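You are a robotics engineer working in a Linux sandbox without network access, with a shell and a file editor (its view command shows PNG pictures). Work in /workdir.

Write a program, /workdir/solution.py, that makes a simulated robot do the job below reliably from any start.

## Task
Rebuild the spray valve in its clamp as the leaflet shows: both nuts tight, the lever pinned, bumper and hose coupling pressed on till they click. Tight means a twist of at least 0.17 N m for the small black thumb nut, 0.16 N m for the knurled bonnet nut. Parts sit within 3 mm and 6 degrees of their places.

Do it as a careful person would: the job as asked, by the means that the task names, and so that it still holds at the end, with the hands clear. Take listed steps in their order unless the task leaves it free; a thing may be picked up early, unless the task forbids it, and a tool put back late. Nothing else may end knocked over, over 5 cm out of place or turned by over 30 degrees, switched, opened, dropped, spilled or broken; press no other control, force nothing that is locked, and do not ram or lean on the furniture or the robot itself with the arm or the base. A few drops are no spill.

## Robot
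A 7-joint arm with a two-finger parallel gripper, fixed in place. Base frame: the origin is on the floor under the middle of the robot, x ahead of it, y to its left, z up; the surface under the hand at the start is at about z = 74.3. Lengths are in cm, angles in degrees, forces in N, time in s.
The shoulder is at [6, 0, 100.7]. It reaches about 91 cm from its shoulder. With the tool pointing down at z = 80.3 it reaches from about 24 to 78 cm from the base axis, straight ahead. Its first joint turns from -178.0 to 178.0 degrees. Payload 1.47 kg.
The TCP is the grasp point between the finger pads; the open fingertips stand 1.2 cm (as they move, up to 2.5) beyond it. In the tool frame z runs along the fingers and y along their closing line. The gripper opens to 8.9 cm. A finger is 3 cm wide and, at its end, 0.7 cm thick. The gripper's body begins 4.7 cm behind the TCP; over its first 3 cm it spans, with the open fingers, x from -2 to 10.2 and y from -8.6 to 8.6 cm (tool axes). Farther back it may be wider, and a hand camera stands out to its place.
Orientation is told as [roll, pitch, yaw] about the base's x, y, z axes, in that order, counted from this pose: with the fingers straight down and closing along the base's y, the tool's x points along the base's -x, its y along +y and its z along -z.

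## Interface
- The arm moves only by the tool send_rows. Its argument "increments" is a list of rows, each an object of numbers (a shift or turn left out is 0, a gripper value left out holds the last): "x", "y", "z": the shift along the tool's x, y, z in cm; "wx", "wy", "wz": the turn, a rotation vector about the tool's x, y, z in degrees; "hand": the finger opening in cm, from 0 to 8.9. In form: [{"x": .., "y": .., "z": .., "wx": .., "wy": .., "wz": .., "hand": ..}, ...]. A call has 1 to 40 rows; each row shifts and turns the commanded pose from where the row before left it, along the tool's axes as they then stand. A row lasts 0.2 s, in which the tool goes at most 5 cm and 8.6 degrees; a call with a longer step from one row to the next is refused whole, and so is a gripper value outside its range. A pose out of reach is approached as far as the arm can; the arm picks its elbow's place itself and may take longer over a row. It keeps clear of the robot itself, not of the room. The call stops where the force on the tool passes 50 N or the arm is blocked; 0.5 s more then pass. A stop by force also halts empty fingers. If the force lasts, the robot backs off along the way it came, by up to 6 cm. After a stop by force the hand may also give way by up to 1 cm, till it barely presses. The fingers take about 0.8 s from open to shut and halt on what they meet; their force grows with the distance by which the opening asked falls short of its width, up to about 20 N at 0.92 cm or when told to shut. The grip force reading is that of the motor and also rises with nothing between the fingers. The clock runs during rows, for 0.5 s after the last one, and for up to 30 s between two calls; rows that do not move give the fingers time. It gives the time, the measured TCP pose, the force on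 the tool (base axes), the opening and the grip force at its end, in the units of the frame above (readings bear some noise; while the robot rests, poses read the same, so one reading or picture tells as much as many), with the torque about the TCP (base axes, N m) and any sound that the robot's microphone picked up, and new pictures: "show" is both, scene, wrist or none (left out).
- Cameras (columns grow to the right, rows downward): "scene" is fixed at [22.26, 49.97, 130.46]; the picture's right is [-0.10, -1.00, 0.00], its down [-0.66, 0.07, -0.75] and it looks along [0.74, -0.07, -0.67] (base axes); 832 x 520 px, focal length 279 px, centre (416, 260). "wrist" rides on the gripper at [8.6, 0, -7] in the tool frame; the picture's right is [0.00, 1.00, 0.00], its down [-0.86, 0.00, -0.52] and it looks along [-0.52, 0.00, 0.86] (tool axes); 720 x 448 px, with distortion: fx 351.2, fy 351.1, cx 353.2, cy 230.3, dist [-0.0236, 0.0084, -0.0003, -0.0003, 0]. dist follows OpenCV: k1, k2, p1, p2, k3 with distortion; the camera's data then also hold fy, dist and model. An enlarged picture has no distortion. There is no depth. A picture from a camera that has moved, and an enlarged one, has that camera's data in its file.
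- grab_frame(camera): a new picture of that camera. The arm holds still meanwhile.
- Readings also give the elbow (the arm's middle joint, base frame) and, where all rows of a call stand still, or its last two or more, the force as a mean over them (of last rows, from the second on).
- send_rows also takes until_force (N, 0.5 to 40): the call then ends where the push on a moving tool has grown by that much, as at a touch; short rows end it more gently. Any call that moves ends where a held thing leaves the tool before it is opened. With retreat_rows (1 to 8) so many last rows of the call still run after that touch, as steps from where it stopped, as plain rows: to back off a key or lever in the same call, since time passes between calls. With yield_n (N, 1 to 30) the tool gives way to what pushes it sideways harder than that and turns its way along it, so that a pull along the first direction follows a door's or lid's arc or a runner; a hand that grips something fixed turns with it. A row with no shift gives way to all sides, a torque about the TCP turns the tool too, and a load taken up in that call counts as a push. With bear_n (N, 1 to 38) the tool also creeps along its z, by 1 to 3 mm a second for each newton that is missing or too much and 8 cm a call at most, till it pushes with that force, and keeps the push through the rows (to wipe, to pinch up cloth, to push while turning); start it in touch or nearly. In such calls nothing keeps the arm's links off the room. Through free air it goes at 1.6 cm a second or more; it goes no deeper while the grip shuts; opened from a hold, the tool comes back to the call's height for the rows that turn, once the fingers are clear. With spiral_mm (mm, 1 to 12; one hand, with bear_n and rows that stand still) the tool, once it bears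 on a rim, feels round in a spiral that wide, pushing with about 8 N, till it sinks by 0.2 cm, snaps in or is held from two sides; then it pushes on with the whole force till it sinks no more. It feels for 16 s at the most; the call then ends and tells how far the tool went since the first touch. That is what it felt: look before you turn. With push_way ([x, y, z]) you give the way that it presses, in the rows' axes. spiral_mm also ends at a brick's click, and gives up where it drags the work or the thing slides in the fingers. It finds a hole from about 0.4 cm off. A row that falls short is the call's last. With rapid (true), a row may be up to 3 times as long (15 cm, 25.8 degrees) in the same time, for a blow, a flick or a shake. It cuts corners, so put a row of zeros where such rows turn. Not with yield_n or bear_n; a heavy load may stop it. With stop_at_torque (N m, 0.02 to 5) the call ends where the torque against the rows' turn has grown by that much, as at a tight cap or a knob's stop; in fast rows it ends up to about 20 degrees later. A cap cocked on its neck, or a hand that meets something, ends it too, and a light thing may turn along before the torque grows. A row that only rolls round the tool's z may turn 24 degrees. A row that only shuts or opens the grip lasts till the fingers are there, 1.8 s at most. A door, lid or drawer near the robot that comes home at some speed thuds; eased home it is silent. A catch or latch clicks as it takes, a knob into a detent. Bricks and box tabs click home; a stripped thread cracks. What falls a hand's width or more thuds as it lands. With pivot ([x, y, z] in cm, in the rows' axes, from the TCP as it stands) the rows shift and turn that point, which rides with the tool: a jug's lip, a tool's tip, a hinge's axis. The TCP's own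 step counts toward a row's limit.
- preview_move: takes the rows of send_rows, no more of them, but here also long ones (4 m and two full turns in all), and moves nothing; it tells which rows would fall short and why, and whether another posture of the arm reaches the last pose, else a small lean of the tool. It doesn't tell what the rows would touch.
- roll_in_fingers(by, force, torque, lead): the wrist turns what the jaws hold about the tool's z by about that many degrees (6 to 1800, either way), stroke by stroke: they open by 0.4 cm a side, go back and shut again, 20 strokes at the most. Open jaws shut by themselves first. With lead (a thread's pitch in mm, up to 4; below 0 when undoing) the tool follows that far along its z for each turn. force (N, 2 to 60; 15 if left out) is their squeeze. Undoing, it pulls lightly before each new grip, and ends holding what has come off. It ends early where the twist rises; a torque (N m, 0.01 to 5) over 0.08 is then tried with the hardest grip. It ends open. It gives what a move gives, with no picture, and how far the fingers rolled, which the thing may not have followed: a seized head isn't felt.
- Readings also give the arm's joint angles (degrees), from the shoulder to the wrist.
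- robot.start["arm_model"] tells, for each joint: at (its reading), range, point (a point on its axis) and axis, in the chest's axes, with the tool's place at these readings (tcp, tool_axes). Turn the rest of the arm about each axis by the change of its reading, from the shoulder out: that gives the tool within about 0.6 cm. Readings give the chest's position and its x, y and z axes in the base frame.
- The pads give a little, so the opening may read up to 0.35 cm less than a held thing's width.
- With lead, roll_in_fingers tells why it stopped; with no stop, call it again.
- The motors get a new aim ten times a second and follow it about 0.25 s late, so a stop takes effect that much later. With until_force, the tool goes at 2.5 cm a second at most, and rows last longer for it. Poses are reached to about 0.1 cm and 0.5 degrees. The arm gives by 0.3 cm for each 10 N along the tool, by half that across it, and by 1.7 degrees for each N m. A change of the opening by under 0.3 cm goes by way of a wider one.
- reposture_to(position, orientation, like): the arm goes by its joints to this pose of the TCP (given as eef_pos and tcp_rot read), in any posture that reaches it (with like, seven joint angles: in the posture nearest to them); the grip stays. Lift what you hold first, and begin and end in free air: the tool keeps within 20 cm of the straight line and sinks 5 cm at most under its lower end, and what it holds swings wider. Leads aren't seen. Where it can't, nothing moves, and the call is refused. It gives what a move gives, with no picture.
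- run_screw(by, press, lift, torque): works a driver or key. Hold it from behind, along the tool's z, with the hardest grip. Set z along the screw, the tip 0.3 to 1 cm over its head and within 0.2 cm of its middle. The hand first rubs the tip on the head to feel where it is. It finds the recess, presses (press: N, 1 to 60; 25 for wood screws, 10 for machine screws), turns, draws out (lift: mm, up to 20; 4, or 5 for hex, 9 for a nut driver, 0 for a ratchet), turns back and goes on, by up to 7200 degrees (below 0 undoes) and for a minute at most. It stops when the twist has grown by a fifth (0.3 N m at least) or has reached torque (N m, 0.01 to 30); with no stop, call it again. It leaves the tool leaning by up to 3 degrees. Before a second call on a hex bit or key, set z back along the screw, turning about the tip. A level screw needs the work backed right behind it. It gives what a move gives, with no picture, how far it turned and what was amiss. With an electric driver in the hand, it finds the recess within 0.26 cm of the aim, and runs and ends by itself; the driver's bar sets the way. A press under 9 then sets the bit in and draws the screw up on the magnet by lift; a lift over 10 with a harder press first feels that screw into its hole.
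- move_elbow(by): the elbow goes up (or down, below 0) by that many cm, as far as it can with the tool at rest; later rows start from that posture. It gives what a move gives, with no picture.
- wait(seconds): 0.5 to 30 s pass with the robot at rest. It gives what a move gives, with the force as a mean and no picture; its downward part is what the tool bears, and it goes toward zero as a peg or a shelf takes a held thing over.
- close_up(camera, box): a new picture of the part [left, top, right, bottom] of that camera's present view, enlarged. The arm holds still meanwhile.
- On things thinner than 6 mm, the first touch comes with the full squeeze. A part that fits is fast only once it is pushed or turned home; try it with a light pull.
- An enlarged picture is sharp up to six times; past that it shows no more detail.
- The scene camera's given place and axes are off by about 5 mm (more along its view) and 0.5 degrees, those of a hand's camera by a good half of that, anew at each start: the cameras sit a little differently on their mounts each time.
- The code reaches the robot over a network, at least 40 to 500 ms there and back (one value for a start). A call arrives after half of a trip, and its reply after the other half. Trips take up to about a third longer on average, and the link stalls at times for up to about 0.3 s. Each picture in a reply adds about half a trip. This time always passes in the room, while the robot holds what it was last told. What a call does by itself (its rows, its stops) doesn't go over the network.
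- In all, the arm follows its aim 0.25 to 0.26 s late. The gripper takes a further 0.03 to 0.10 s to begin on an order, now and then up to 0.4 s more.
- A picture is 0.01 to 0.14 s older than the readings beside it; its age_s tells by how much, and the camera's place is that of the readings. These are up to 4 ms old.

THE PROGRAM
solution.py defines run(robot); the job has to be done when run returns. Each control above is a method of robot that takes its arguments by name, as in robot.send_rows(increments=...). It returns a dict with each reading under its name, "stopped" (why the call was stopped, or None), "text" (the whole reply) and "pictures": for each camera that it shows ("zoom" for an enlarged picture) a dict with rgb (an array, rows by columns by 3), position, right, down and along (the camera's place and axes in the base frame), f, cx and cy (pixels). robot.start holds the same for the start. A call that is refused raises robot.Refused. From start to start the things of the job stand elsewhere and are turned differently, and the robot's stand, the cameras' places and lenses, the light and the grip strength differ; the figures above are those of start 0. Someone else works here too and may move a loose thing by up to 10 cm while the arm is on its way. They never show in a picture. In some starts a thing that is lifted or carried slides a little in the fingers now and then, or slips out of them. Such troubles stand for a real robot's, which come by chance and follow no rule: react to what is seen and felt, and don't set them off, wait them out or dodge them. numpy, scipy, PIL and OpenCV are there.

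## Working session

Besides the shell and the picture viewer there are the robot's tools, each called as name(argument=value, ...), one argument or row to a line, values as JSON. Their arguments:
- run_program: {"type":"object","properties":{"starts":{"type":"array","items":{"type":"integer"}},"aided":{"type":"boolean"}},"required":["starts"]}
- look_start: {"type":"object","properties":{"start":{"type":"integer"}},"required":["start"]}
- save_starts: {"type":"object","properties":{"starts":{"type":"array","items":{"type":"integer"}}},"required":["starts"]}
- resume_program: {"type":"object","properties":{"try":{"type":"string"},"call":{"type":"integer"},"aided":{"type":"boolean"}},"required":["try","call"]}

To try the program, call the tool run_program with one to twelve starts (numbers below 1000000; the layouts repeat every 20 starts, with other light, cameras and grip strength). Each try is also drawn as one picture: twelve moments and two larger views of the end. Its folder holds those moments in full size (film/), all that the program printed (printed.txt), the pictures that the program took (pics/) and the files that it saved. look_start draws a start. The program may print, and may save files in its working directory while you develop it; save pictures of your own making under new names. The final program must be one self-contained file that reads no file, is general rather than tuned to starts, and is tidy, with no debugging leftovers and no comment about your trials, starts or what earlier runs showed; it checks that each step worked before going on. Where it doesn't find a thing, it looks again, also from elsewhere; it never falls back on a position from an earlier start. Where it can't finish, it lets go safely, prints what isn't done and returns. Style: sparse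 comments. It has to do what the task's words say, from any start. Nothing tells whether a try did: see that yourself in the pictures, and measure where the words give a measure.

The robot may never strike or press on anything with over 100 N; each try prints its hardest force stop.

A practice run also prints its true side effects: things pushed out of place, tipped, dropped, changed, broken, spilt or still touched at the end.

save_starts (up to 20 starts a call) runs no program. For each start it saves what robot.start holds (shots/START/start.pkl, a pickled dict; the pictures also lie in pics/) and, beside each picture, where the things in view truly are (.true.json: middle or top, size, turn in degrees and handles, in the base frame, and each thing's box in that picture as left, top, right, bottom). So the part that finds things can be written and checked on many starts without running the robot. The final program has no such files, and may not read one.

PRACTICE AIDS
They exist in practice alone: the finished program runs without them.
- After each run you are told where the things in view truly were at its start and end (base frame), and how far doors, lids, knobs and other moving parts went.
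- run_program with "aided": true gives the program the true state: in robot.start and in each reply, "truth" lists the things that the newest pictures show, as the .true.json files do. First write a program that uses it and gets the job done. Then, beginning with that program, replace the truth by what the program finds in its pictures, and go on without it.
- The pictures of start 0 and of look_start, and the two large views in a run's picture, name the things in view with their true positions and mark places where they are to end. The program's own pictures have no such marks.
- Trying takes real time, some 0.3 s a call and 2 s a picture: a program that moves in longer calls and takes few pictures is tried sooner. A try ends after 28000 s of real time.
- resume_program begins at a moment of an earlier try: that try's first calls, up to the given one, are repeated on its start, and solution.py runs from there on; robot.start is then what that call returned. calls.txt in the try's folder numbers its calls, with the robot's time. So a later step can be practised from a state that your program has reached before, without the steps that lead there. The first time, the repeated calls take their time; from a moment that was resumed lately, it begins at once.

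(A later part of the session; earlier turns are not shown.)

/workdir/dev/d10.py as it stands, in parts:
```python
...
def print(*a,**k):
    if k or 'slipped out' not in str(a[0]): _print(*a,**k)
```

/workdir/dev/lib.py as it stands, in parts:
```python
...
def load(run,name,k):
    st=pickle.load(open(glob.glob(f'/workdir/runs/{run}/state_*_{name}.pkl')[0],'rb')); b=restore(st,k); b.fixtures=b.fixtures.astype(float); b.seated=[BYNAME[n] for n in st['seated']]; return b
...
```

```bash
cd /workdir; awk '{printf "%s:%s:%s ", $1, $2, substr($4,1,4)} END {print ""}' runs/055_start52715/calls.txt | cut -c4500-11000; grep -v -E "^[0-9]+ [0-9.]+ s [a-z_]+$" runs/055_start52715/calls.txt | head; ls runs/055_start52715/pics | grep png | tr '\n' ' ' | cut -c1-3500
```

```text
:send 314:626.7:send 315:628.1:send 316:629.4:send 317:630.5:repo 318:632.7:send 319:632.8:clos 320:635.6:repo 321:635.6:clos 322:636.7:repo 323:639.3:send 324:641.1:send 325:642.1:send 326:693.9:roll 327:717.9:roll 328:730.5:roll 329:747.8:roll 330:749.0:send 331:750.2:send 332:751.3:repo 333:753.5:send 334:753.6:clos 335:756.3:repo 336:756.4:clos 337:758.5:repo 338:758.5:clos 339:760.8:repo 340:760.8:clos 341:762.5:repo 342:769.6:send 343:769.7:clos 344:771.8:send 345:773.5:send 346:774.9:send 347:778.3:send 348:780.0:send 349:780.1:clos 350:781.4:send 351:782.4:send 352:790.9:send 353:792.5:send 354:793.7:send 355:795.1:send 356:796.8:send 357:797.9:repo 358:800.0:send 359:800.1:clos 360:803.2:repo 361:803.2:clos 362:805.1:repo 363:805.2:clos 364:806.8:repo 365:806.9:clos 366:809.5:repo 367:816.0:send 368:817.0:send 369:817.1:clos 370:819.1:send 371:820.1:send 372:821.1:send 373:822.5:send 374:823.7:send 375:827.9:send 376:830.1:send 377:831.2:send 378:832.4:send 379:833.7:send 380:834.8:repo 381:837.2:send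 382:837.2:clos 383:839.0:repo 384:839.1:clos 385:840.3:repo 386:840.4:clos 387:842.6:repo 388:842.7:clos 389:844.7:repo 390:851.4:send 391:851.5:clos 392:853.3:send 393:854.7:send 394:855.9:send 395:858.2:send 396:859.4:send 397:860.5:send 398:862.1:repo 399:864.5:send 400:864.5:clos 401:866.3:repo 402:866.4:clos 403:867.5:repo 404:867.6:clos 405:869.8:repo 406:869.9:clos 407:871.8:repo 408:871.9:clos 409:874.8:repo 410:874.9:clos 411:878.8:repo 412:878.9:clos 413:881.0:repo 414:881.1:clos 415:883.5:repo 416:883.6:clos 417:886.6:repo 418:886.7:clos 419:888.2:repo 420:888.3:clos 421:891.2:repo 422:891.2:clos 423:893.1:repo 424:893.2:clos 425:895.3:repo 426:895.4:clos 427:898.0:repo 428:899.6:send 429:899.6:clos 430:900.9:send 431:902.1:repo 432:903.7:send 433:903.8:clos 434:905.0:send 435:906.4:repo 436:907.9:send 437:908.0:clos 438:909.2:send 439:910.9:repo 440:912.5:send 441:912.5:clos 442:913.8:send 443:915.6:repo 444:917.2:send 445:917.3:clos 446:918.5:send 447:920.4:repo 448:922.8:send 449:922.8:clos 450:926.6:send 451:928.6:repo 452:928.6:clos 453:931.6:repo 454:931.6:clos 455:934.3:repo 456:934.4:clos 457:936.5:repo 458:936.5:clos 459:938.8:repo 460:940.3:send 461:940.4:clos 462:941.6:send 463:942.8:repo 464:944.4:send 465:944.5:clos 466:945.7:send 467:947.8:repo 468:949.4:send 469:949.5:clos 470:950.7:send 471:952.5:repo 472:954.1:send 473:954.1:clos 474:955.4:send 475:957.4:repo 476:959.8:send 477:959.9:clos 478:961.1:send 479:963.2:repo 480:965.5:send 481:965.6:clos 482:968.6:send 483:971.1:repo 484:971.1:clos 485:974.0:repo 486:974.1:clos 487:976.0:repo 488:976.1:clos 489:978.2:repo 490:978.2:clos 491:980.8:repo 492:982.3:send 493:982.4:clos 494:983.6:send 495:984.9:repo 496:986.4:send 497:986.5:clos 498:987.8:send 499:989.1:repo 500:990.7:send 501:990.8:clos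 502:992.0:send 503:993.8:repo 504:995.4:send 505:995.5:clos 506:996.7:send 507:998.7:repo 508:1000.2:send 509:1000.3:clos 510:1001.6:send 511:1002.7:repo 512:1004.3:send 513:1004.4:clos 514:1007.5:send 515:1010.1:repo 516:1010.1:clos 517:1013.8:repo 518:1013.9:clos 519:1016.6:repo 520:1016.7:clos 521:1018.8:repo 522:1018.8:clos 523:1025.3:repo 524:1032.0:send 525:1032.1:clos 526:1034.3:send 527:1035.7:send 528:1036.9:send 529:1037.9:send 530:1039.0:send 531:1040.3:send 532:1041.5:send 533:1042.9:send 534:1044.5:send 535:1045.7:repo 536:1047.9:send 537:1048.0:clos 538:1049.9:repo 539:1050.0:clos 540:1051.6:repo 541:1051.6:clos 542:1054.3:repo 543:1055.9:send 544:1056.0:clos 545:1057.6:send 546:1058.8:repo 547:1058.8:clos 548:1060.9:repo 549:1061.0:clos 550:1062.4:repo 551:1062.5:clos 552:1064.7:repo 553:1066.3:send 554:1066.3:clos 555:1068.1:send 556:1069.5:repo 557:1071.1:send 558:1071.2:clos 559:1072.4:send 560:1074.2:repo 561:1074.3:clos 562:1076.4:repo 563:1076.5:clos 564:1078.6:repo 565:1078.7:clos 566:1081.7:repo 567:1084.0:send 568:1084.1:clos 569:1085.3:send 570:1086.7:repo 571:1088.3:send 572:1088.4:clos 573:1089.6:send 574:1090.9:repo 575:1092.5:send 576:1092.6:clos 577:1093.8:send 578:1095.6:repo 579:1097.2:send 580:1097.2:clos 581:1098.5:send 582:1100.5:repo 583:1102.1:send 584:1102.2:clos 585:1103.4:send 586:1104.7:repo 587:1106.3:send 588:1106.3:clos 589:1109.4:send 590:1111.5:repo 591:1111.6:clos 592:1113.8:repo 593:1115.4:send 594:1115.5:clos 595:1117.1:send 596:1118.3:repo 597:1118.4:clos 598:1120.5:repo 599:1120.5:clos 600:1122.6:repo 601:1124.1:send 602:1124.2:clos 603:1125.5:send 604:1126.7:repo 605:1128.2:send 606:1128.3:clos 607:1129.5:send 608:1131.7:repo 609:1133.3:send 610:1133.4:clos 611:1134.6:send 612:1136.5:repo 613:1138.1:send 614:1138.2:clos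 615:1139.4:send 616:1140.7:repo 617:1142.3:send 618:1142.4:clos 619:1143.6:send 620:1144.9:repo 621:1146.5:send 622:1146.6:clos 623:1149.5:send 624:1151.2:repo 625:1152.8:send 626:1152.8:clos 627:1154.1:send 628:1158.1:repo 629:1158.2:clos 630:1161.0:repo 631:1161.1:clos 632:1163.2:repo 633:1163.3:clos 634:1166.3:repo 635:1168.6:send 636:1168.7:clos 637:1169.9:send 638:1171.0:repo 639:1172.6:send 640:1172.7:clos 641:1173.9:send 642:1175.3:repo 643:1176.8:send 644:1176.9:clos 645:1178.2:send 646:1180.0:repo 647:1181.6:send 648:1181.7:clos 649:1182.9:send 650:1184.8:repo 651:1186.4:send 652:1186.5:clos 653:1187.7:send 654:1189.6:repo 655:1192.0:send 656:1192.0:clos 657:1195.0:send 658:1196.8:repo 659:1198.4:send 660:1198.5:clos 661:1199.7:send 662:1201.5:repo 663:1201.6:clos 664:1203.7:repo 665:1203.8:clos 666:1205.9:repo 667:1206.0:clos 668:1209.0:repo 669:1216.9:send 670:1216.9:clos 671:1219.0:send 672:1220.0:send 673:1221.3:send 674:1222.7:send 675:1224.1:send 676:1226.0:send 677:1228.9:repo 678:1233.1:send 679:1235.1:send 680:1236.3:send 681:1237.7:send 682:1240.9:send 683:1243.0:repo 684:1245.2:send 685:1245.3:clos 686:1247.2:repo 687:1247.2:clos 688:1249.2:repo 689:1255.9:send 690:1256.0:clos 691:1257.8:send 692:1259.2:send 693:1260.4:send 694:1267.2:send 695:1269.0:send 696:1269.0:clos 697:1270.3:send 698:1271.2:send 699:1272.2:send 700:1273.2:send 701:1274.7:send 702:1275.5:send 703:1276.5:send 704:1277.4:send 705:1278.9:send 706:1279.7:send 707:1280.7:send 708:1282.1:send 709:1282.9:send 710:1283.8:send 711:1284.8:send 712:1285.8:send 713:1287.0:send 714:1287.8:send 715:1288.7:send 716:1291.0:send 717:1293.2:send 718:1296.7:send 719:1299.1:send 720:1301.5:send 721:1302.7:send 722:1304.0:send 723:1305.7:send 724:1309.3:repo 725:1311.5:send 726:1311.5:clos 727:1313.1:repo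 728:1313.1:clos 729:1314.6:repo 730:1314.7:clos 731:1317.1:repo 7
000_scene.png 000_wrist.png 002_zoom.png 005_zoom.png 006_zoom.png 009_zoom.png 010_zoom.png 015_zoom.png 016_zoom.png 021_zoom.png 022_zoom.png 027_zoom.png 028_zoom.png 033_zoom.png 034_zoom.png 038_zoom.png 043_zoom.png 048_zoom.png 053_zoom.png 057_zoom.png 063_zoom.png 067_zoom.png 069_zoom.png 074_zoom.png 082_zoom.png 096_zoom.png 098_zoom.png 101_zoom.png 103_zoom.png 108_zoom.png 115_zoom.png 132_zoom.png 135_zoom.png 138_zoom.png 140_zoom.png 145_zoom.png 153_zoom.png 163_zoom.png 165_zoom.png 182_zoom.png 185_zoom.png 187_zoom.png 189_zoom.png 192_zoom.png 199_zoom.png 210_zoom.png 213_zoom.png 215_zoom.png 217_zoom.png 219_zoom.png 221_zoom.png 223_zoom.png 225_zoom.png 227_zoom.png 229_zoom.png 231_zoom.png 234_zoom.png 237_zoom.png 241_zoom.png 245_zoom.png 249_zoom.png 254_zoom.png 258_zoom.png 261_zoom.png 263_zoom.png 266_zoom.png 270_zoom.png 275_zoom.png 279_zoom.png 283_zoom.png 287_zoom.png 290_zoom.png 293_zoom.png 296_zoom.png 302_zoom.png 312_zoom.png 315_zoom.png 317_zoom.png 320_zoom.png 326_zoom.png 335_zoom.png 337_zoom.png 339_zoom.png 341_zoom.png 344_zoom.png 351_zoom.png 360_zoom.png 362_zoom.png 377_zoom.png 379_zoom.png 381_zoom.png 383_zoom.png 387_zoom.png 393_zoom.png 403_zoom.png 405_zoom.png 407_zoom.png 409_zoom.png 414_zoom.png 427_zoom.png 429_zoom.png 431_zoom.png 433_zoom.png 436_zoom.png 446_zoom.png 448_zoom.png 450_zoom.png 452_zoom.png 454_zoom.png 456_zoom.png 458_zoom.png 460_zoom.png 462_zoom.png 464_zoom.png 466_zoom.png 468_zoom.png 470_zoom.png 472_zoom.png 475_zoom.png 479_zoom.png 484_zoom.png 488_zoom.png 492_zoom.png 496_zoom.png 499_zoom.png 501_zoom.png 503_zoom.png 505_zoom.png 508_zoom.png 512_zoom.png 516_zoom.png 521_zoom.png 525_zoom.png 529_zoom.png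 532_zoom.png 534_zoom.png 536_zoom.png 538_zoom.png 541_zoom.png 545_zoom.png 549_zoom.png 553_zoom.png 557_zoom.png 562_zoom.png 565_zoom.png 567_zoom.png 569_zoom.png 571_zoom.png 574_zoom.png 586_zoom.png 588_zoom.png 590_zoom.png 593_zoom.png 597_zoom.png 599_zoom.png 601_zoom.png 604_zoom.png 608_zoom.png 611_zoom.png 613_zoom.png 615_zoom.png 618_zoom.png 622_zoom.png 626_zoom.png 630_zoom.png 634_zoom.png 638_zoom.png 641_zoom.png 645_zoom.png 648_zoom.png 650_zoom.png 653_zoom.png 657_zoom.png 661_zoom.png 665_zoom.png 669_zoom.png 673_zoom.png 677_zoom.png 680_zoom.png 682_zoom.png 684_zoom.png 687_zoom.png 692_zoom.png 696_zoom.png 700_zoom.png 704_zoom.png 708_zoom.png 712_zoom.png 715_zoom.png 717_zoom.png 719_zoom.png 722_zoom.png 738_zoom.png 740_zoom.png 743_zoom.png 749_zoom.png 780_zoom.png 782_zoom.png 784_zoom.png 786_zoom.png 789_zoom.png 795_zoom.png 807_zoom.png 809_zoom.png 811_zoom.png 813_zoom.png 817_zoom.png 824_zoom.png 833_zoom.png 835_zoom.png 
```

```bash
cd /workdir; cat dev/p5_bench.py; cat runs/055_start52715/pics/722_zoom.json
```

```text
# ---------------------------------------------------------------- the bench

GRID = np.stack(np.meshgrid(np.arange(-24, 54, 0.25), np.arange(-34, 17, 0.25), [0.0]), -1)[:, :, 0]


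class Bench:
    """Finds the valve and keeps what is known about the things round it."""

    def __init__(self, arm):
        self.arm = arm
        self.valve = None
        self.views = []
        self.mat = self.front = None
        self.fixtures = np.zeros((0, 3))
        self.holders = {}
        self.places = {}
        self.seated = []
        self.troubles = dict.fromkeys(PARTS, 0)

    def likely_places(self):
        """Where green mats show in the first pictures, then a sweep across the arm's reach."""
        arm, patches = self.arm, []
        for picture in arm.robot.start["pictures"].values():
            patches += green_patches(View(picture, stated_camera(picture)), arm.level)
        for _, points in sorted(patches, key=lambda patch: -patch[0]):
            near = points[np.linalg.norm(points[:, :2] - arm.shoulder[:2], axis=1) < 80]
            if len(near) > len(points) / 2:
                yield np.percentile(near, [3, 97], axis=0).mean(0)
        for bearing in (0, 35, -35, 70, -70):
            yield flat(arm.shoulder) + turn(Z * bearing) @ [55, 0, arm.level]

    def find_valve(self):
        arm = self.arm
        for place in self.likely_places():
            for _ in range(2):
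                view = arm.look(place, place + 42 * Z - 8 * unit(flat(place - arm.shoulder)), slack=5)
                patches = green_patches(view, arm.level)
                if not patches:
                    break
                gain = white_gain(view.rgb)
                arm.balance = arm.balance * gain
                self.valve = spot_valve(view.recoloured(gain), arm.level)
                if self.valve is not None and self.calibrate():
                    return
                place = np.percentile(patches[0][1], [3, 97], axis=0).mean(0)
        raise GiveUp("the valve was not found")

    def calibrate(self):
        """Measures the valve's pose and the camera's mounting from views all round."""
        arm, sights, count = self.arm, [], 0
        for twist, pitch, offset, distance in ((180, 15, 25, 22), (90, -20, 18, 17), (110, 25, 45, 17),
                                               (180, -15, 14, 17), (250, 25, 45, 17), (270, -20, 18, 17),
                                               (270, 10, 35, 24), (180, 25, 45, 17), (90, 10, 35, 24)):
            target = self.valve([BORE_X / 2, 0, BOSS_TOP])
            R = attitude(twist + heading(target - arm.shoulder)) @ turn(Y * pitch)
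            pose = Pose(target - R @ (MOUNT.p + distance * turn(-Y * offset) @ Z), R)
            arm.travel(arm.within_reach(pose + Z * max(0.0, arm.level + CARRY - pose.p[2])))
            before = len(sights)
            for view, wanted in ((arm.picture(target, 7), range(5)), (arm.picture(self.valve(MARKS[5]), 2), [5])):
                for k, pixel in sight_marks(view, self.valve, 0.8 if count < 2 else 0.3):
                    if k in wanted:
                        sights.append((view.tool @ MOUNT, k, (pixel - view.centre) / view.f))
            count += len(sights) - before >= 4
            if count:
                self.valve, arm.mount_error, misses = adjust(sights, self.valve)
                if count >= 6 and np.median(misses) < 0.03:
                    arm.level = self.valve.p[2]
                    return True
            elif twist == 110:
                break
        return False

    def survey(self, shift=(0, 0)):
        """Pictures of the whole bench round the valve."""
        self.views = []
        for x, y in ((-7, 4), (15, 4), (37, 4), (37, -17), (15, -17), (-7, -17)):
            place = self.valve([x + shift[0], y + shift[1], 0])
            self.views.append(self.arm.look(place, place + 26 * Z, slack=10))
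        if self.mat is None:
            self.map_bench()
        self.take_stock()

    def holds(self, point):
        x, y, _ = self.valve.inv()(point)
        return self.mat[0, 0] - 4 < x < 54 and self.front - 1.2 < y < 17

    def on_mat(self, points, inset=0.0):
        q = self.valve.inv()(points)[..., :2]
        return ((q > self.mat[0] + inset) & (q < self.mat[1] - inset)).all(-1)

    def level_at(self, points, inset=0.0):
        """The height of the bench, the mat or the clamp's plate under each point."""
        q, low, high = self.valve.inv()(points), PLATE.points.min(0), PLATE.points.max(0)
        on_plate = ((q > low + inset) & (q < high - inset))[..., :2].all(-1)
        return self.valve.p[2] - MAT_THICKNESS * ~self.on_mat(points, inset) + high[2] * on_plate

    def gap_under(self, part, pose):
        points = pose(part.points)
        return (points[:, 2] - self.level_at(points, 0.2)).min()

    def may_lean(self, part, pose):
        """Whether anything is near enough to prop the part up."""
        points = pose(part.points[::3])
        props = self.surroundings(part)
        props = props[np.linalg.norm(props - pose(part.centre), axis=1) < part.extent + 1]
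        return len(props) > 0 and cKDTree(props).query(points)[0].min() < 1 or np.ptp(self.level_at(points)) > 0.5

    def screens(self, part, height):
        """The meshes of the known things that look like the part or stand higher than this."""
        things = [(mesh.moved(self.valve), colour) for meshes, colour in ((VALVE + SCREWS, None), (BRASS, "brass"))
                  for mesh in meshes if mesh is not PLATE or part is THUMB_NUT]
        things += [(mesh.moved(pose), other.colour if mesh in other.shown else None)
                   for other, pose in self.places.items() if other is not part for mesh in other.meshes]
        z, screens = self.valve.p[2] + height + 0.8, []
        for mesh, colour in things:
            if colour == part.colour or part.colour not in ("red", "blue", "brass", "dotted"):
                screens.append(mesh)
            elif mesh.points[:, 2].max() > z:
                screens.append(Mesh(np.maximum(mesh.grid, [-np.inf, -np.inf, z])))
        return screens

    def search(self, views, part, hints=()):
        """Where the part may be, however it lies, as (score, fit), the likeliest first."""
        fits = Search(views, part, self).fits(True, hints)
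        if part is FACE and not any(score > 0.6 for score, _ in fits):
            fits += Search(views, PLAIN_FACE, self).fits(True, hints)
        return sorted(fits, key=first)[::-1]

    def shows_mat(self, points):
        """For each point, whether some view sees the bare mat behind it."""
        bare = np.zeros(points.shape[:-1], bool)
        for view in self.views:
            pixels = view.project(points)
            ahead = (points - view.camera.p) @ view.camera.axis > 5
            bare |= ahead & view.inside(pixels, 1) & (sample(view.colour("green"), pixels) > 0.04)
        return bare

    def map_bench(self):
        """Sets the white balance on the bench top and finds the mat's and the bench's edges."""
        points, colours = self.valve(GRID), []
        for view in self.views:
            pixels = view.project(points)
            colours.append(np.where(view.inside(pixels)[..., None], sample(view.rgb, pixels), 0))
        colours = np.array(colours)
        gain = white_gain(colours[colours.any(-1) & (GRID[..., 0] > -12)])
        self.arm.balance = self.arm.balance * gain
        for view in self.views:
            view.recoloured(gain)
        green = self.shows_mat(points)
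        cells = max(blobs(cv2.morphologyEx(np.uint8(green), cv2.MORPH_OPEN, np.ones((5, 5)))), key=len)
        self.mat = np.percentile(GRID[cells[:, 1], cells[:, 0], :2], [0.3, 99.7], axis=0) + [[-0.1], [0.1]]
        top = green | ((colours * gain).min(-1) > 115).any(0)
        self.front = GRID[top.mean(1) > 0.5, 0, 1].min()

    def take_stock(self):
        """Maps the loose parts and whatever else stands on the mat."""
        self.places = {part: self.places[part] for part in self.seated}
        options = [(score, part, fit.pose) for part in PARTS if part not in self.places and part is not SPRING
                   for score, fit in Search(self.views, part, self).fits()]
        for score, part, pose in sorted(options, key=lambda option: -option[0]):
            if part not in self.places and not self.taken(part, pose):
                self.places[part] = pose
        if SPRING not in self.places:
            for _, fit in Search(self.views, SPRING, self).fits()[:1]:
                self.places[SPRING] = fit.pose
        for part, pose in self.places.items():
            if part.holder and part not in self.seated:
                self.holders.setdefault(part, lay(part, pose, part.rests[0]))
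        solid, points = self.on_mat(self.valve(GRID), 0.6), []
        for height in (0.05, 0.4, 0.8, 1.3, 1.8, 2.3, 2.8):
            solid &= ~self.shows_mat(self.valve(GRID + height * Z))
            points.append(self.valve(GRID[solid] + height * Z))
        self.fixtures = np.concatenate(points)
        for points in [self.valve(VALVE_POINTS)] + [pose(part.points) for part, pose in self.places.items()]:
            self.explain(points, 0.5)
        for points in self.holder_points():
            self.explain(points, 2.2)

    def explain(self, points, margin):
        """Takes off the map of fixtures what a known body accounts for."""
        self.fixtures = self.fixtures[cKDTree(points[:, :2]).query(self.fixtures[:, :2])[0] > margin]

    def holder_points(self, but=None):
        """Points on each holder, but for the one that this part lies in."""
        place = self.places.get(but)
        return [pose(part.holder_points) for part, pose in self.holders.items()
                if part is not but or place and norm(place(part.centre) - pose(part.centre)) > 0.8]

    def taken(self, part, pose):
        return any(norm(flat(place(other.centre) - pose(part.centre))) < 1.8
                   for other, place in self.places.items() if other is not part and other not in self.seated)

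    def obstacles(self, but=None):
        return np.concatenate([self.valve(VALVE_POINTS), self.fixtures, *self.holder_points(but)]
                              + [pose(part.points) for part, pose in self.places.items() if part is not but])

    def surroundings(self, part):
        """Like obstacles, but with the part's own holder."""
        return np.vstack([self.obstacles(part), *self.holder_points()])

    def eyes(self, part, pose, slants=(18, 32)):
        """Two camera places, well apart, from which the part is in plain sight."""
        middle, points = pose(part.centre), pose(cloud(part.shown, 0.5))
        obstacles = self.surroundings(part)
        obstacles = obstacles[np.linalg.norm(obstacles - middle, axis=1) < 16]
        idle = pose.R[:, 0] if part is LEVER else np.cross(Z, pose.axis) * (part in (FACE, BONNET_NUT))
        options = []
        for bearing in range(0, 360, 30):
            for slant in slants:
                way = turn(Z * bearing) @ turn(Y * slant) @ Z
                eye = middle + way * (self.valve.p[2] + 25.3 - middle[2]) / way[2]
                ahead = obstacles[(obstacles - middle) @ way > 0.4]
                gaps = cKDTree(unit(ahead - eye)).query(unit(points - eye))[0] if len(ahead) else np.ones(1)
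                tool = self.arm.camera_pose(middle, eye, 20)
                cost = 6 * (gaps < 0.02).mean() + self.arm.effort(tool) / 8 + 3 * (not self.clears_leaflet(tool))
                options.append((cost, way - idle * (way @ idle), eye))
        pairs = [(a[0] + b[0] + max(0.0, 45 - angle(a[1], b[1])) / 12, a[2], b[2])
                 for a in options for b in options if a[0] <= b[0]]
        return min(pairs, key=first)[1:]

    def clears_leaflet(self, tool):
        q = (self.valve.inv() @ tool)(HAND_CORNERS)
        return bool((q[:, 1] < self.mat[1, 1] + 4.5 + 0.65 * q[:, 2]).all())

    def inspect(self, part, guess, slants=(18, 32)):
        """The part's score and pose from two close views of where it should be."""
        middle, half = guess(part.centre), part.extent * 0.8 + 1.6
        views = [self.arm.look(middle, eye, half) for eye in self.eyes(part, guess, slants)]
        for score, fit in self.search(views, part, [guess])[:1]:
            return score, self.laid_flat(views, fit).pose
        return 0.0, None

    def settled(self, part, pose):
        """The way of lying that is nearest to this pose, and the part lying so on each level under it."""
        middle, options = pose(part.centre), []
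        for rest in part.rests:
            laid = lay(part, pose, rest) + Z * (rest(part.centre)[2] - middle[2])
            points = laid(part.points)
            feet = points[points[:, 2] < points[:, 2].min() + 0.15]
            poses = [laid + Z * level for level in np.unique(self.level_at(feet))]
            gap = min(unlike(part, pose, other) + norm(pose.axis - other.axis) for other in poses)
            options.append((gap, rest, poses))
        return min(options, key=first)[1:]

    def laid_flat(self, views, fit):
        """The fit with the part flat on the bench, unless the views speak against that."""
        part = fit.guise
        rest, poses = self.settled(part, fit.pose)
        slack = np.r_[0.3 - 0.295 * rest.R[2] ** 2, 8 * rest.R[2] ** 2 * [1, 1, part is LEVER]]
        screens = self.screens(part, fit.pose(part.centre)[2] - self.valve.p[2] - 0.8)
        best = max((fit_part(views, part, pose, slack, 0.3, screens) for pose in poses), key=lambda new: new.quality)
        doubtful = unlike(part, best.pose, fit.pose) > 0.22 and self.may_lean(part, fit.pose)
        return best if best.quality > fit.quality - (0.1 if doubtful else 0.3) else fit

    def leads(self, part):
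        """Places at which to look for the part, from ever wider searches."""
        last = self.places.pop(part, None)
        if last is not None:
            yield last
            middle = last(part.centre)
            self.views = [self.arm.look(middle, eye + 4 * Z, slack=8) for eye in self.eyes(part, last)]
        for shift in (None, (0, 0), (4, 3), (-4, -3)):
            if shift:
                self.survey(shift)
                self.places.pop(part, None)
            middles = []
            for _, fit in self.search(self.views, part):
                if len(middles) < 3 and all(norm(fit.pose(part.centre) - middle) > 2 for middle in middles):
                    middles.append(fit.pose(part.centre))
                    yield fit.pose

    def locate(self, part):
        """Finds the part; the more trouble there has been with it, the surer the find has to be."""
        best, sure, last = (0.35, None), min(0.5 + 0.07 * self.troubles[part], 0.7), self.places.get(part)
        for guess in self.leads(part):
            found = self.inspect(part, guess)
            if found[0] > 0.3 and norm(found[1](part.centre) - guess(part.centre)) > 1.5:
                found = self.inspect(part, found[1])
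            if 0.3 < found[0] < sure:
                found = max(found, self.inspect(part, found[1], (26, 42)), key=first)
            best = max(best, found, key=first)
            if best[0] > sure:
                break
        pose = best[1]
        if pose is None:
            raise GiveUp(f"the {part.name} was not found")
        if part is THUMB_NUT and last and pose.axis @ last.axis < -0.5:
            pose = pose.turned(part.centre, 180 * X)    # its ends look alike
        self.places[part] = pose
        self.explain(pose(part.points), 0.5)
        return pose

    def spring_in_bore(self):
        """Seen from above, the spring's turns ripple the smooth floor of the bore."""
        middle, radii = self.valve([BORE_X, 0, 5.6]), np.arange(0.19, 0.52, 0.01)
        view = self.arm.look(middle, middle + 19.7 * Z, 1.5)
        spokes = np.array([turn(Z * bearing) @ X for bearing in range(0, 360, 5)])
        grey = cv2.GaussianBlur(view.rgb.sum(2), (0, 0), 1.5)
        grey = np.log(sample(grey, view.project(middle + radii[:, None, None] * spokes)) + 25)
        return abs(grey - cv2.blur(grey, (1, 11)))[5:-5].mean() > 0.03

    def at_seat(self, part):
        """The part's pose if it is in its seat or partly in it, else None."""
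        seat = self.valve @ part.seat
        if part is SPRING:
            return seat if self.spring_in_bore() else None
        middle = seat(part.centre + part.entry / 2 * Z)
        views = [self.arm.look(middle, eye, part.radius + part.entry / 2 + 1)
                 for eye in self.eyes(part, seat, (40,) if part is STEM else (20, 36))]
        screens = [mesh.moved(self.places[other]) for other in self.seated if other.colour == part.colour
                   for mesh in other.shown]
        screens += [mesh.moved(self.valve) for mesh in {STEM: [BONNET_BOSS], COUPLING: BRASS[2:]}.get(part, [])]
        best, slack = Fit(None, 0.3), [0.2, 0.2, 0.3, 5, 5, 2 * (part is LEVER)]
        for short in np.arange(0, part.entry + 0.3, 0.5):
            fit = fit_part(views, part, seat @ Pose(short * Z), slack, 0.4, screens)
            if fit.quality > best.quality + 0.03 and fit.length > (14 if part is FACE else 2):
                best = fit
        if best.pose and part is BONNET_NUT:
            return max((best.pose, best.pose.turned(part.centre, 180 * X)),
                       key=lambda pose: sum(end_shows(view, part, pose) for view in views))
        return best.pose

    def short_of_seat(self, part, pose):
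        """How far the part has still to go in; infinite if it is not lined up with its seat."""
        gap, k = (self.valve @ part.seat).inv() @ pose, 0 if part is LEVER else 2
        shift = gap(part.centre) - part.centre
        return abs(shift[2]) if norm(shift[:2]) < 0.3 and gap.R[k, k] > 0.99 else np.inf

    def free_spots(self, part, near):
        """A few bare places on the mat, within easy reach, with room for the part and the hand."""
        points = self.valve(GRID[::4, ::4].reshape(-1, 3))
        points = points[self.on_mat(points, part.extent / 2 + 2.5)]
        room = cKDTree(self.surroundings(part)[:, :2]).query(points[:, :2])[0]
        reach = np.linalg.norm((points - self.arm.shoulder)[:, :2], axis=1)
        merit = (np.minimum(room, part.extent + 6) - 0.03 * np.linalg.norm(points - near, axis=1)
                 - 0.3 * np.maximum(abs(reach - 52) - 8, 0) - 0.3 * np.maximum(self.valve.inv()(points)[:, 1] + 10, 0))
        spots = []
        for k in np.lexsort((-merit, room < part.extent + 2)):
            if not spots or room[k] > part.extent + 2 and all(norm(points[k] - spot) > 7 for spot in spots):
                spots.append(points[k])
        return spots[:3]


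{"position": [60.78, 14.79, 81.94], "right": [-0.9339, 0.3575, 0.0017], "down": [0.1743, 0.451, 0.8753], "along": [0.3122, 0.8178, -0.4836], "f": 1195.7, "cx": 356.0, "cy": 134.1, "age_s": 0.044}
```

```bash
cd /workdir; cat > dev/sheet.py <<'EOF'
import sys, json, glob, os, numpy as np, cv2
run=sys.argv[1]; a,b=int(sys.argv[2]),int(sys.argv[3]); W=int(sys.argv[4]) if len(sys.argv)>4 else 240
d=f'/workdir/runs/{run}'
calls=[l.split() for l in open(d+'/calls.txt')]
cl=[int(c[0]) for c in calls if c[3]=='close_up']
pics=sorted(glob.glob(d+'/pics/*_zoom.png'), key=lambda p:int(os.path.basename(p).split('_')[0]))
print(len(cl),len(pics))
tiles=[]
for c,p in zip(cl,pics):
    if a<=c<=b:
        im=cv2.imread(p); im=cv2.resize(im,(W,W*448//720),interpolation=cv2.INTER_AREA)
        j=json.load(open(p[:-4]+'.json'))
        cv2.putText(im,f"{c} {np.round(j['position']).astype(int).tolist()}",(2,12),0,0.4,(0,255,255),1)
        tiles.append(im)
n=max(1,1440//W)
while len(tiles)%n: tiles.append(tiles[0]*0)
cv2.imwrite('/tmp/sheet.png',np.vstack([np.hstack(tiles[i:i+n]) for i in range(0,len(tiles),n)]))
EOF
python3 dev/sheet.py 055_start52715 382 560 180
```

```text
208 208
```

View /tmp/sheet.png

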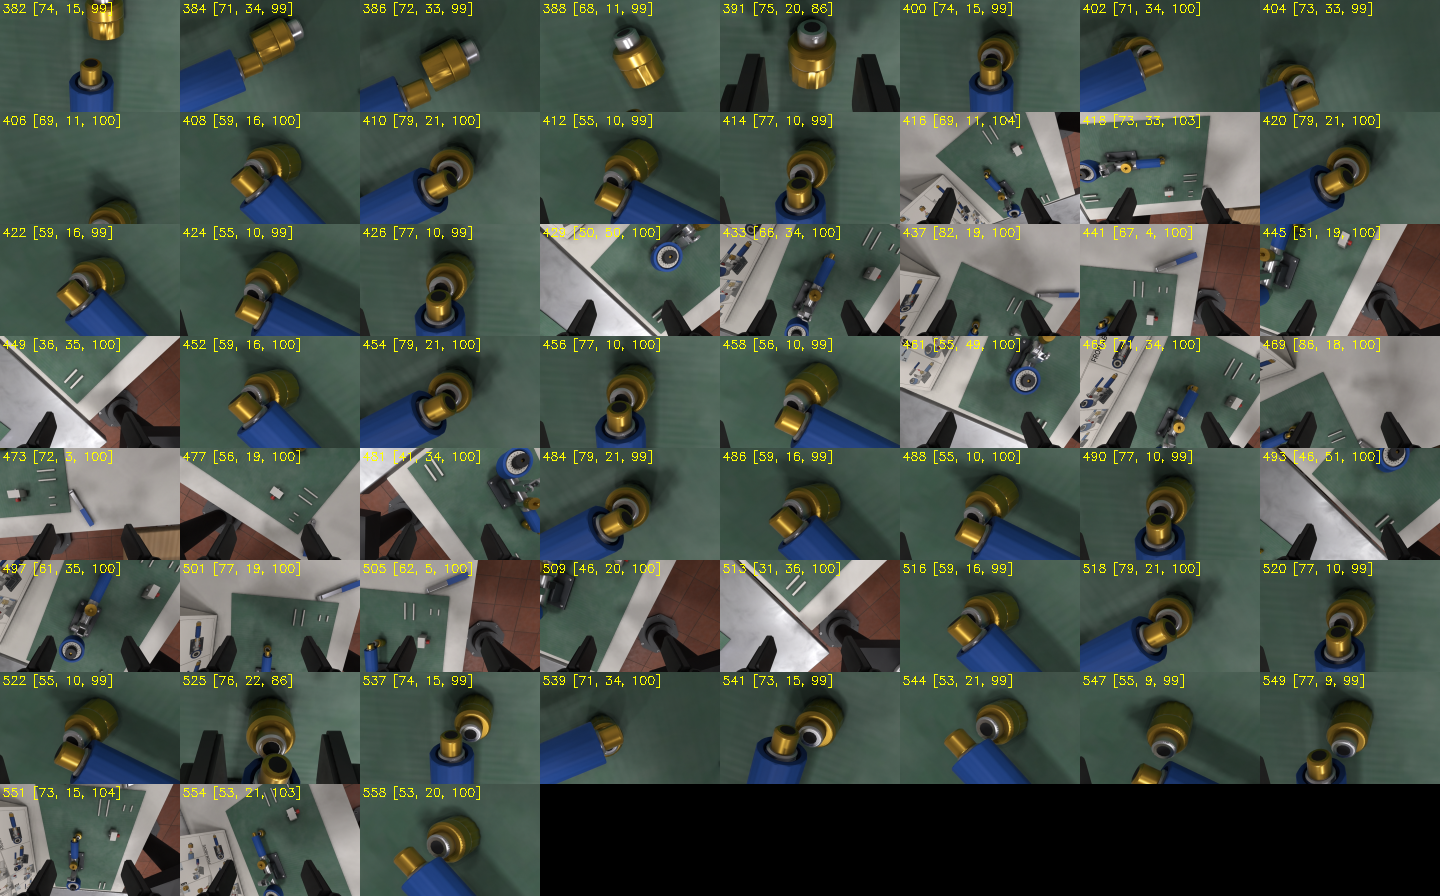

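```bash
cd /workdir; python3 dev/sheet.py 055_start52715 663 730 360; ls runs/055_start52715/film; sed -n 1,297p dev/p4_parts.py
```

```text
208 208
00_0s.png
01_36s.png
02_75s.png
03_112s.png
04_160s.png
05_317s.png
06_424s.png
07_581s.png
08_859s.png
09_1058s.png
10_1235s.png
11_1408s.png
# ---------------------------------------------------------------- the parts

@dataclass
class Hold:
    """Where the fingers can take a part: its width along y, from low to high along z."""
    width: float
    low: float
    high: float
    x: float = 0.0
    roll: float = 0.0           # the turn of these axes about x
    wider: list = ()            # points on a wider portion, which the fingers must not cover
    cost: float = 0.0


@dataclass(eq=False)
class Part:
    """A part in its own frame; it goes into its seat along its -z."""
    name: str
    colour: str
    shown: list                 # the meshes that have the colour
    rests: list                 # the ways in which it can lie on the bench
    holds: list                 # the first serves to seat it
    seat: Pose                  # its place on the valve
    entry: float                # how far short of the seat it first meets the valve
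    bare: float                 # the fingers stay above this z
    drop: float = 0.0           # how far short of the seat it is let go
    leeway: float = 0.2         # how much shorter than that it may stop
    lean: float = 180           # how far the hand may lean against the part's z to seat it
    cradle: float = 0.04        # the fingers stay this far over the bench
    tail: list = field(default_factory=list)    # the meshes that lack the colour
    holder: list = ()           # what it is laid out in
    reversible: bool = False
    landings: list = None       # the ways in which to set it down, the best first

    def __post_init__(self):
        points = np.concatenate([mesh.points for mesh in self.shown])
        self.centre = (points.min(0) + points.max(0)) / 2
        self.radius = np.linalg.norm(points - self.centre, axis=1).max()
        self.meshes = self.shown + self.tail
        self.landings = self.landings or self.rests
        self.points = cloud(self.meshes)
        self.holder_points = cloud(self.holder) if self.holder else None
        self.extent = np.linalg.norm(self.points - self.centre, axis=1).max()
        self.looks = {"dotted": [("dots", [(1.35, 0.9), (1.75, 0.9)], [])],
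                      "coil": [("wire", self.shown, [])]}.get(self.colour, [(self.colour, self.shown, self.tail)])


def lying(radius, slope=0.0):
    return Pose(radius * Z, turn(Y * (90 + slope)))


def inverted(height):
    return Pose(height * Z, turn(Y * 180))


def rails(radius, offset, low, high):
    return [box(radius - 0.5, radius, y - 0.2, y + 0.2, low, high) for y in (-offset, offset)]


UPRIGHT = Pose()
GASKET = Part("gasket", "red", [tube(1.44, 2.1, 0, 0.47, 0.05, 0.08)], [UPRIGHT, lying(2.1)], [Hold(4.2, 0.05, 0.42)],
              Pose(7.03 * Z), entry=0.5, bare=0.07, drop=0.08, reversible=True, landings=[UPRIGHT])
FACE = Part("spray face", "dotted", [tube(1.1, 2.0, 0.88, 0.9)], [UPRIGHT], [Hold(4.2, 0, 0.9)],
            Pose(7.53 * Z), entry=1.85, bare=0.15, tail=[tube(0.34, 2.1, 0, 0.9)],
            landings=[UPRIGHT, lying(3.8, -22), lying(5.2, -22), inverted(0.9)])
PLAIN_FACE = replace(FACE, colour="white", shown=FACE.tail, tail=[], rests=[inverted(0.9), UPRIGHT, lying(2.1)])
THUMB_NUT = Part("thumb nut", "black", [tube(0, 1.215, 0, 1.18)], [UPRIGHT, lying(1.22)], [Hold(2.46, 0, 1.18)],
                 Pose(8.4 * Z), entry=0.95, bare=0.15, drop=0.59, landings=[UPRIGHT, lying(1.22), inverted(1.18)])
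BUMPER = Part("bumper", "blue", [tube(2.21, 2.84, 0, 2.48, 0.05, 0.17)], [UPRIGHT, lying(2.85)], [Hold(5.68, 0, 2.48)],
              Pose(6.04 * Z), entry=2.4, bare=0.7, leeway=0.7, reversible=True)
SPRING = Part("spring", "coil", [tube(0, 0.59, 0.1, 1.72, 0.04)], [UPRIGHT, lying(0.6)], [Hold(1.2, 0, 1.8)],
              ON_BORE + 3.8 * Z, entry=2.95, bare=0.9, drop=2.2, reversible=True,
              landings=[UPRIGHT + 0.6 * Z, lying(0.6)])
PISTON = [(x, 0, z) for x in (-0.6, 0, 0.6) for z in (0, 0.96)]
STEM = Part("stem", "brass", [tube(0, 0.59, 0, 0.96, 0.07), tube(0, 0.29, 0.5, 2.8, 0.1)], [UPRIGHT, lying(0.63, 9)],
            [Hold(0.58, 1.0, 2.7, wider=PISTON), Hold(1.2, 0.05, 0.9, cost=1)],
            ON_BORE + 5.6 * Z, entry=1.15, bare=1.75, landings=[UPRIGHT + 0.3 * Z, lying(0.63, 9)])
BONNET_NUT = Part("bonnet nut", "brass", [tube(0, 1.385, 0, 1.4)], [UPRIGHT, lying(1.4), inverted(1.4)],
                  [Hold(2.8, 0, 1.4)], ON_BORE + 6.0 * Z, entry=2.4, bare=0.3, drop=0.43)
SLEEVE = Part("sleeve", "blue", [tube(0.85, 1.335, 0, 6.8)], [lying(1.34), UPRIGHT], [Hold(2.68, 1.9, 4.9)],
              ON_TUBE + COLLAR_X * X, entry=8.13, bare=0.5, cradle=0.9, reversible=True,
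              holder=rails(1.34, 1.15, 1.0, 5.8))
COUPLING = Part("coupling", "brass", [lathe([(0, 0), (1.18, 0), (1.18, 2.04), (0.9, 2.32), (0, 2.32)])],
                [lying(1.18), UPRIGHT], [Hold(2.38, 0, 2.04)], ON_TUBE + 19.15 * X, entry=1.21, bare=0.1, leeway=0.9,
                cradle=0.7, tail=[tube(0, 0.68, 2.32, 3.12)], holder=rails(1.18, 1.05, 0.3, 1.9))
EYE = -3.8 * X
PADDLE = [(x, 0, 0.43) for x in np.arange(2.25, 8.5, 1.2)]
BAR_HOLDS = [Hold(1.15, -0.55, 0.55, x, roll, PADDLE, abs(x) / 6 + roll / 45) for roll in (0, 90) for x in (0, -3)]
LEVER_RESTS = [Pose(0.57 * Z), inverted(0.58), Pose(0.7 * Z, turn(78 * X)), Pose(0.7 * Z, turn(-78 * X))]
LEVER = Part("lever", "blue", [box(2.25, 8.4, -0.8, 0.8, 0.3, 0.55)], LEVER_RESTS,
             BAR_HOLDS + [Hold(1.6, 0.3, 0.55, x) for x in (4, 7.5)],
             Pose([FORK_X, 0, PIN_HEIGHT]) + -EYE, entry=1.4, bare=-0.45, leeway=0.45, lean=20,
             tail=[box(-3.4, 2.2, -0.56, 0.56, -0.55, 0.55), tube(0, 0.6, -0.56, 0.56).moved(along(EYE, Y))],
             landings=[LEVER_RESTS[0], Pose(5 * Z, turn(-68 * Y)), Pose(8.2 * Z, turn(68 * Y)), *LEVER_RESTS[:0:-1]])
PIN_HEAD = [(x, 0, 2.82) for x in (-0.6, 0, 0.6)]
PIN = Part("pin", "red", [lathe([(0, 2.82), (0.59, 2.82), (0.59, 3.6), (0.49, 3.7), (0, 3.7)])],
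           [lying(1.76), lying(0.3, -5.5), inverted(3.7)],
           [Hold(1.2, 2.82, 3.6), Hold(0.6, 0.2, 2.7, wider=PIN_HEAD, cost=2)],
           along([FORK_X, 1.78, PIN_HEIGHT], -Y), entry=2.82, bare=2.9, tail=[tube(0, 0.3, 0, 2.82, 0.08)],
           holder=[box(-1.04, 1.76, -1.6, 1.6, 0.5, 2.5)], landings=[lying(0.3, -5.5)])
PARTS = [GASKET, FACE, THUMB_NUT, BUMPER, SPRING, STEM, BONNET_NUT, SLEEVE, COUPLING, LEVER, PIN]
THRESHOLDS = {"red": 0.13, "blue": 0.07, "brass": 0.08, "black": 0.0, "white": 0.0, "dotted": 0.07, "coil": 0.02}


def match(view, signs, part, pose, reach):
    """Slides the part's shape over a map (1 its colour, 0 hidden, -1 other): score, share in sight, shift."""
    middle = pose(part.centre)
    if not view.inside(view.project(middle)) or (middle - view.camera.p) @ view.camera.axis < 5:
        return 0.0, 0.0, np.zeros(3)
    cut, signs = view.window(signs, middle, 1.25 * part.radius + 0.5 + reach)
    scale, mask = cut.scale(middle), cut.mask(part.shown, pose)
    halo = grow(mask, 0.5 * scale) - grow(mask, 0.2 * scale)
    pad = int(reach * scale) + 1
    inside, outside = (np.float32(m / max(m.sum(), 1))[pad:-pad, pad:-pad] for m in (mask, halo))
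    score = (cv2.matchTemplate(signs, inside, cv2.TM_CCORR)
             - 1.5 * cv2.matchTemplate(np.maximum(signs, 0), outside, cv2.TM_CCORR))
    place = cv2.minMaxLoc(cv2.GaussianBlur(score, (0, 0), 0.05 * scale))[3]
    shift = cut.on_level(cut.project(middle) + place - pad, middle[2]) - middle
    return float(score[place[::-1]]), float(abs(signs[mask > 0]).mean()), shift


def tail_shows(view, tail, shown, pose, hidden):
    """Evidence, from -1 to 1, that a part's pale end lies where this pose puts it."""
    scale, shades = view.scale(pose.p), view.colour("steel")
    hidden = hidden | grow(view.mask(shown, pose), 0.15 * scale)
    points, normals = outline(view, tail, pose, hidden)
    mask = view.mask(tail, pose)
    around = (grow(mask, scale) > grow(mask, 0.4 * scale)) & (hidden == 0)
    if len(points) < 8 or not around.any() or not (mask > hidden).any():
        return 0.0
    _, strength = find_edges(shades, view.project(pose(points)), normals, max(0.2 * scale, 1.5))
    contrast = np.median(np.linalg.norm(shades[mask > hidden] - np.median(shades[around], 0), axis=1))
    share = (mask > hidden).sum() / mask.sum()
    return share * (1.3 * float((strength > 0.04).mean()) + 0.7 * min(float(contrast) / 0.15, 1) - 0.8)


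def end_shows(view, part, pose):
    """Evidence, from -1 to 1, that the bonnet nut's mouth or the face's dots are where this pose puts them."""
    ring = np.array([turn(Z * bearing) @ X for bearing in range(0, 360, 10)])
    points, outward = (1.11 * ring, -pose.axis) if part is BONNET_NUT else (1.55 * ring + 0.9 * Z, pose.axis)
    facing, pixels = unit(view.camera.p - pose(points[0])) @ outward, view.project(pose(points))
    if facing < 0.2 or not view.inside(pixels).all():
        return 0.0
    if part is BONNET_NUT:
        normals = unit(pixels - pixels.mean(0))
        marked = find_edges(view.colour("steel"), pixels, normals, max(0.06 * view.scale(pose.p), 1.5))[1] > 0.035
    else:
        marked = sample(view.colour("dotted"), pixels) > THRESHOLDS["dotted"]
    return 2 * float(marked.mean()) - 1


class Search:
    """Looks for one part in some views."""

    def __init__(self, views, part, bench):
        self.views, self.part, self.bench = views, part, bench
        alike = bench.screens(part, np.inf)
        self.coloured = [(view.colour(part.colour) > THRESHOLDS[part.colour])
                         > grow(view.hidden(alike), 0.25 * view.density) for view in views]
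        self.levels = {}

    def sight(self, pose):
        """What may hide the part at that height: the meshes, their masks and the maps for match."""
        level = max(0, round(pose(self.part.centre)[2] - self.bench.valve.p[2] - 0.8))
        if level not in self.levels:
            screens = self.bench.screens(self.part, level)
            hidden = [grow(view.hidden(screens), 0.25 * view.density) for view in self.views]
            signs = [np.float32(np.where(coloured, 1, covered - 1.0))
                     for coloured, covered in zip(self.coloured, hidden)]
            self.levels[level] = screens, hidden, signs
        return self.levels[level]

    def heights(self, k, ray, patches):
        """The heights, well over the bench, at which this ray of view k meets that of a patch in another view."""
        eye, found = self.views[k].camera.p, []
        for other, _, crossing in patches:
            if other != k and angle(ray, crossing) > 12:
                way, base = np.c_[ray, -crossing], self.views[other].camera.p - eye
                lengths = np.linalg.lstsq(way, base, rcond=None)[0]
                z = (eye + lengths[0] * ray)[2]
                if norm(way @ lengths - base) < 0.3 + 0.3 * self.part.radius and 1.5 < z - self.bench.valve.p[2] < 13:
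                    found += [z] * all(abs(z - known) > 1 for known in found)
        return found

    def guesses(self, anyhow):
        """For each patch of the part's colour and each way of lying, the pose that suits it best."""
        part, bench = self.part, self.bench
        patches = [(k, pixels, view.ray(pixels.mean(0))) for k, view in enumerate(self.views)
                   for pixels in blobs(self.coloured[k], 0.3 * view.density ** 2)]
        for k, pixels, ray in patches:
            view = self.views[k]
            ground = view.on_level(pixels.mean(0), bench.valve.p[2] + 1)
            for rest, z in product(part.rests, [None] + (self.heights(k, ray, patches) if anyhow else [])):
                middle = view.on_level(pixels.mean(0), z or bench.level_at(ground) + rest(part.centre)[2])
                round_about = abs(rest.axis[2]) > 0.99 and part is not LEVER
                options = []
                for yaw in range(0, 1 if round_about else 360 if part is STEM else 180, 15):
                    R = bench.valve.R @ turn(Z * yaw) @ rest.R
                    pose = Pose(middle - R @ part.centre, R)
                    cut, _ = view.window(self.sight(pose)[2][k], middle, part.radius + 1)
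                    area = cut.mask(part.shown, pose).sum() * (view.f / cut.f) ** 2
                    if not bench.holds(middle) or not 0.25 * area < len(pixels) < 4 * area:
                        break
                    score, _, shift = match(view, self.sight(pose)[2][k], part, pose, 0.3 + 0.3 * part.radius)
                    options.append((score, pose + shift))
                score, pose = max(options, key=first, default=(0, None))
                if score > 0.25:
                    yield score, 0.1 * (rest is not part.rests[0] or z is not None), pose

    def slide(self, pose):
        """How well the part's shape matches in all views near this pose, and where it does so."""
        part = self.part
        scores, seen, shifts = map(np.array, zip(*(match(view, signs, part, pose, 0.3 + 0.2 * part.radius)
                                                   for view, signs in zip(self.views, self.sight(pose)[2]))))
        scores, H, pull = np.maximum(scores, 0), np.diag([1e-3, 1e-3, 0.04]), np.zeros(3)
        for view, weight, shift in zip(self.views, scores * seen, shifts):
            ray = unit(pose(part.centre) + shift - view.camera.p)
            H, pull = H + weight * (np.eye(3) - np.outer(ray, ray)), pull + weight * (shift - ray * (ray @ shift))
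        return scores @ seen / (seen @ seen + 0.15), pose + np.linalg.solve(H, pull)

    def tumble(self, pose):
        """Like slide, but it also turns the part, step by step."""
        best, axes = self.slide(pose), np.eye(3)[:2 + (self.part is LEVER)]
        for step in (24, 24, 16, 12, 8, 4):
            turns = [best[1].turned(self.part.centre, step * axis) for axis in (*axes, *-axes, 0 * Z)]
            best = max(map(self.slide, turns), key=first)
        return best

    def refine(self, pose):
        part = self.part
        showing = [view for view in self.views if view.inside(view.project(pose(part.centre)))]
        return fit_part(showing, part, pose, [0.3, 0.3, 0.3, 6, 6, 6 * (part is LEVER)], 0.3, self.sight(pose)[0])

    def way_round(self, pose):
        """Evidence that the part lies so and not the other way round."""
        part, bench = self.part, self.bench
        if not part.tail:
            return sum(end_shows(view, part, pose) for view in self.views)
        rest, options = bench.settled(part, pose)
        doubt = 5 * max(0.0, min(unlike(part, pose, option) for option in options) - 0.25)
        propped = bench.may_lean(part, pose) and bench.gap_under(part, pose) > -0.5
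        pose = lay(part, pose, rest) if angle(pose.axis, options[0].axis) < 12 else pose
        shows = sum(tail_shows(view, PIN.holder if rest is PIN.rests[0] else part.tail, part.shown, pose, hidden)
                    for view, hidden in zip(self.views, self.sight(pose)[1]))
        return np.tanh(shows) - 0.2 * (pose.axis[2] < -0.5) - min(doubt, 0.4 if propped else 1.0)

    def judge(self, score, pose):
        part, fit = self.part, self.refine(pose)
        if part in (PLAIN_FACE, BONNET_NUT, COUPLING, LEVER, PIN):
            ways = [fit.pose.turned(part.centre, 180 * axis) for axis in (0 * X, X, Y, Z)[:4 if part is LEVER else 2]]
            shows, way = max(((self.way_round(way), way) for way in ways), key=first)
            fit = fit if way is ways[0] else self.refine(way)
            score += 0.2 * shows - 0.1 if part.tail else 0
        if self.bench.gap_under(part, fit.pose) > 1.7 and not self.bench.may_lean(part, fit.pose):
            score -= 0.5
        return (score + fit.quality * min(1.0, fit.length / (5 * part.radius))) / 2, fit

    def fits(self, anyhow=False, hints=()):
        """Where the part may be, as (score, fit), the likeliest first; anyhow includes leaning or up on something."""
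        tried, found, k = [], [], 0 if self.part is LEVER else 2
        for _, doubt, pose in sorted([(1, 0.1, hint) for hint in hints] + list(self.guesses(anyhow)), key=first)[::-1]:
            middle = pose(self.part.centre)
            if not any(norm(middle - other(self.part.centre)) < 0.5 and pose.R[:, k] @ other.R[:, k] > 0.98
                       and abs(pose.axis @ other.axis) > 0.9 for other in tried):
                tried.append(pose)
                score, pose = self.slide(pose)
                found.append((score - doubt, pose))
        found = sorted([option for option in found if option[0] > 0.15], key=first)[:-7:-1]
        fits = [self.judge(*option) for option in found]
        if anyhow and not any(fit.quality > 0.75 and score > 0.7 for score, fit in fits):
            tumbled = [self.tumble(pose) for _, pose in found[:3] if self.bench.may_lean(self.part, pose)]
            fits += [self.judge(score - 0.2, pose) for score, pose in tumbled]
        return sorted(fits, key=first)[::-1]


def lay(part, pose, rest):
    """The pose turned about the part's middle into this way of lying, with the same heading."""
    k = 0 if part is LEVER else 2
    R = turn(Z * (heading(pose.R[:, k]) - heading(rest.R[:, k]))) @ rest.R
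    return Pose(pose(part.centre) - R @ part.centre, R)


def unlike(part, one, other):
    """Roughly how far apart two poses are in height and tilt, in cm."""
    return abs(one(part.centre) - other(part.centre))[2] + part.radius * norm(one.axis - other.axis) / 3


def fit_part(views, part, pose, slack, reach, blockers=()):
    """fit_outline, with the slack's turns about the middle of what has the part's colour."""
    shift = Pose(-part.centre)
    looks = [(colour, [(r, z - part.centre[2]) for r, z in meshes] if colour == "dots" else
              [mesh.moved(shift) for mesh in meshes], [mesh.moved(shift) for mesh in others])
             for colour, meshes, others in part.looks]
    fit = fit_outline(views, looks, pose @ shift.inv(), slack, reach, blockers)
    return replace(fit, pose=fit.pose @ shift, guise=part)
```

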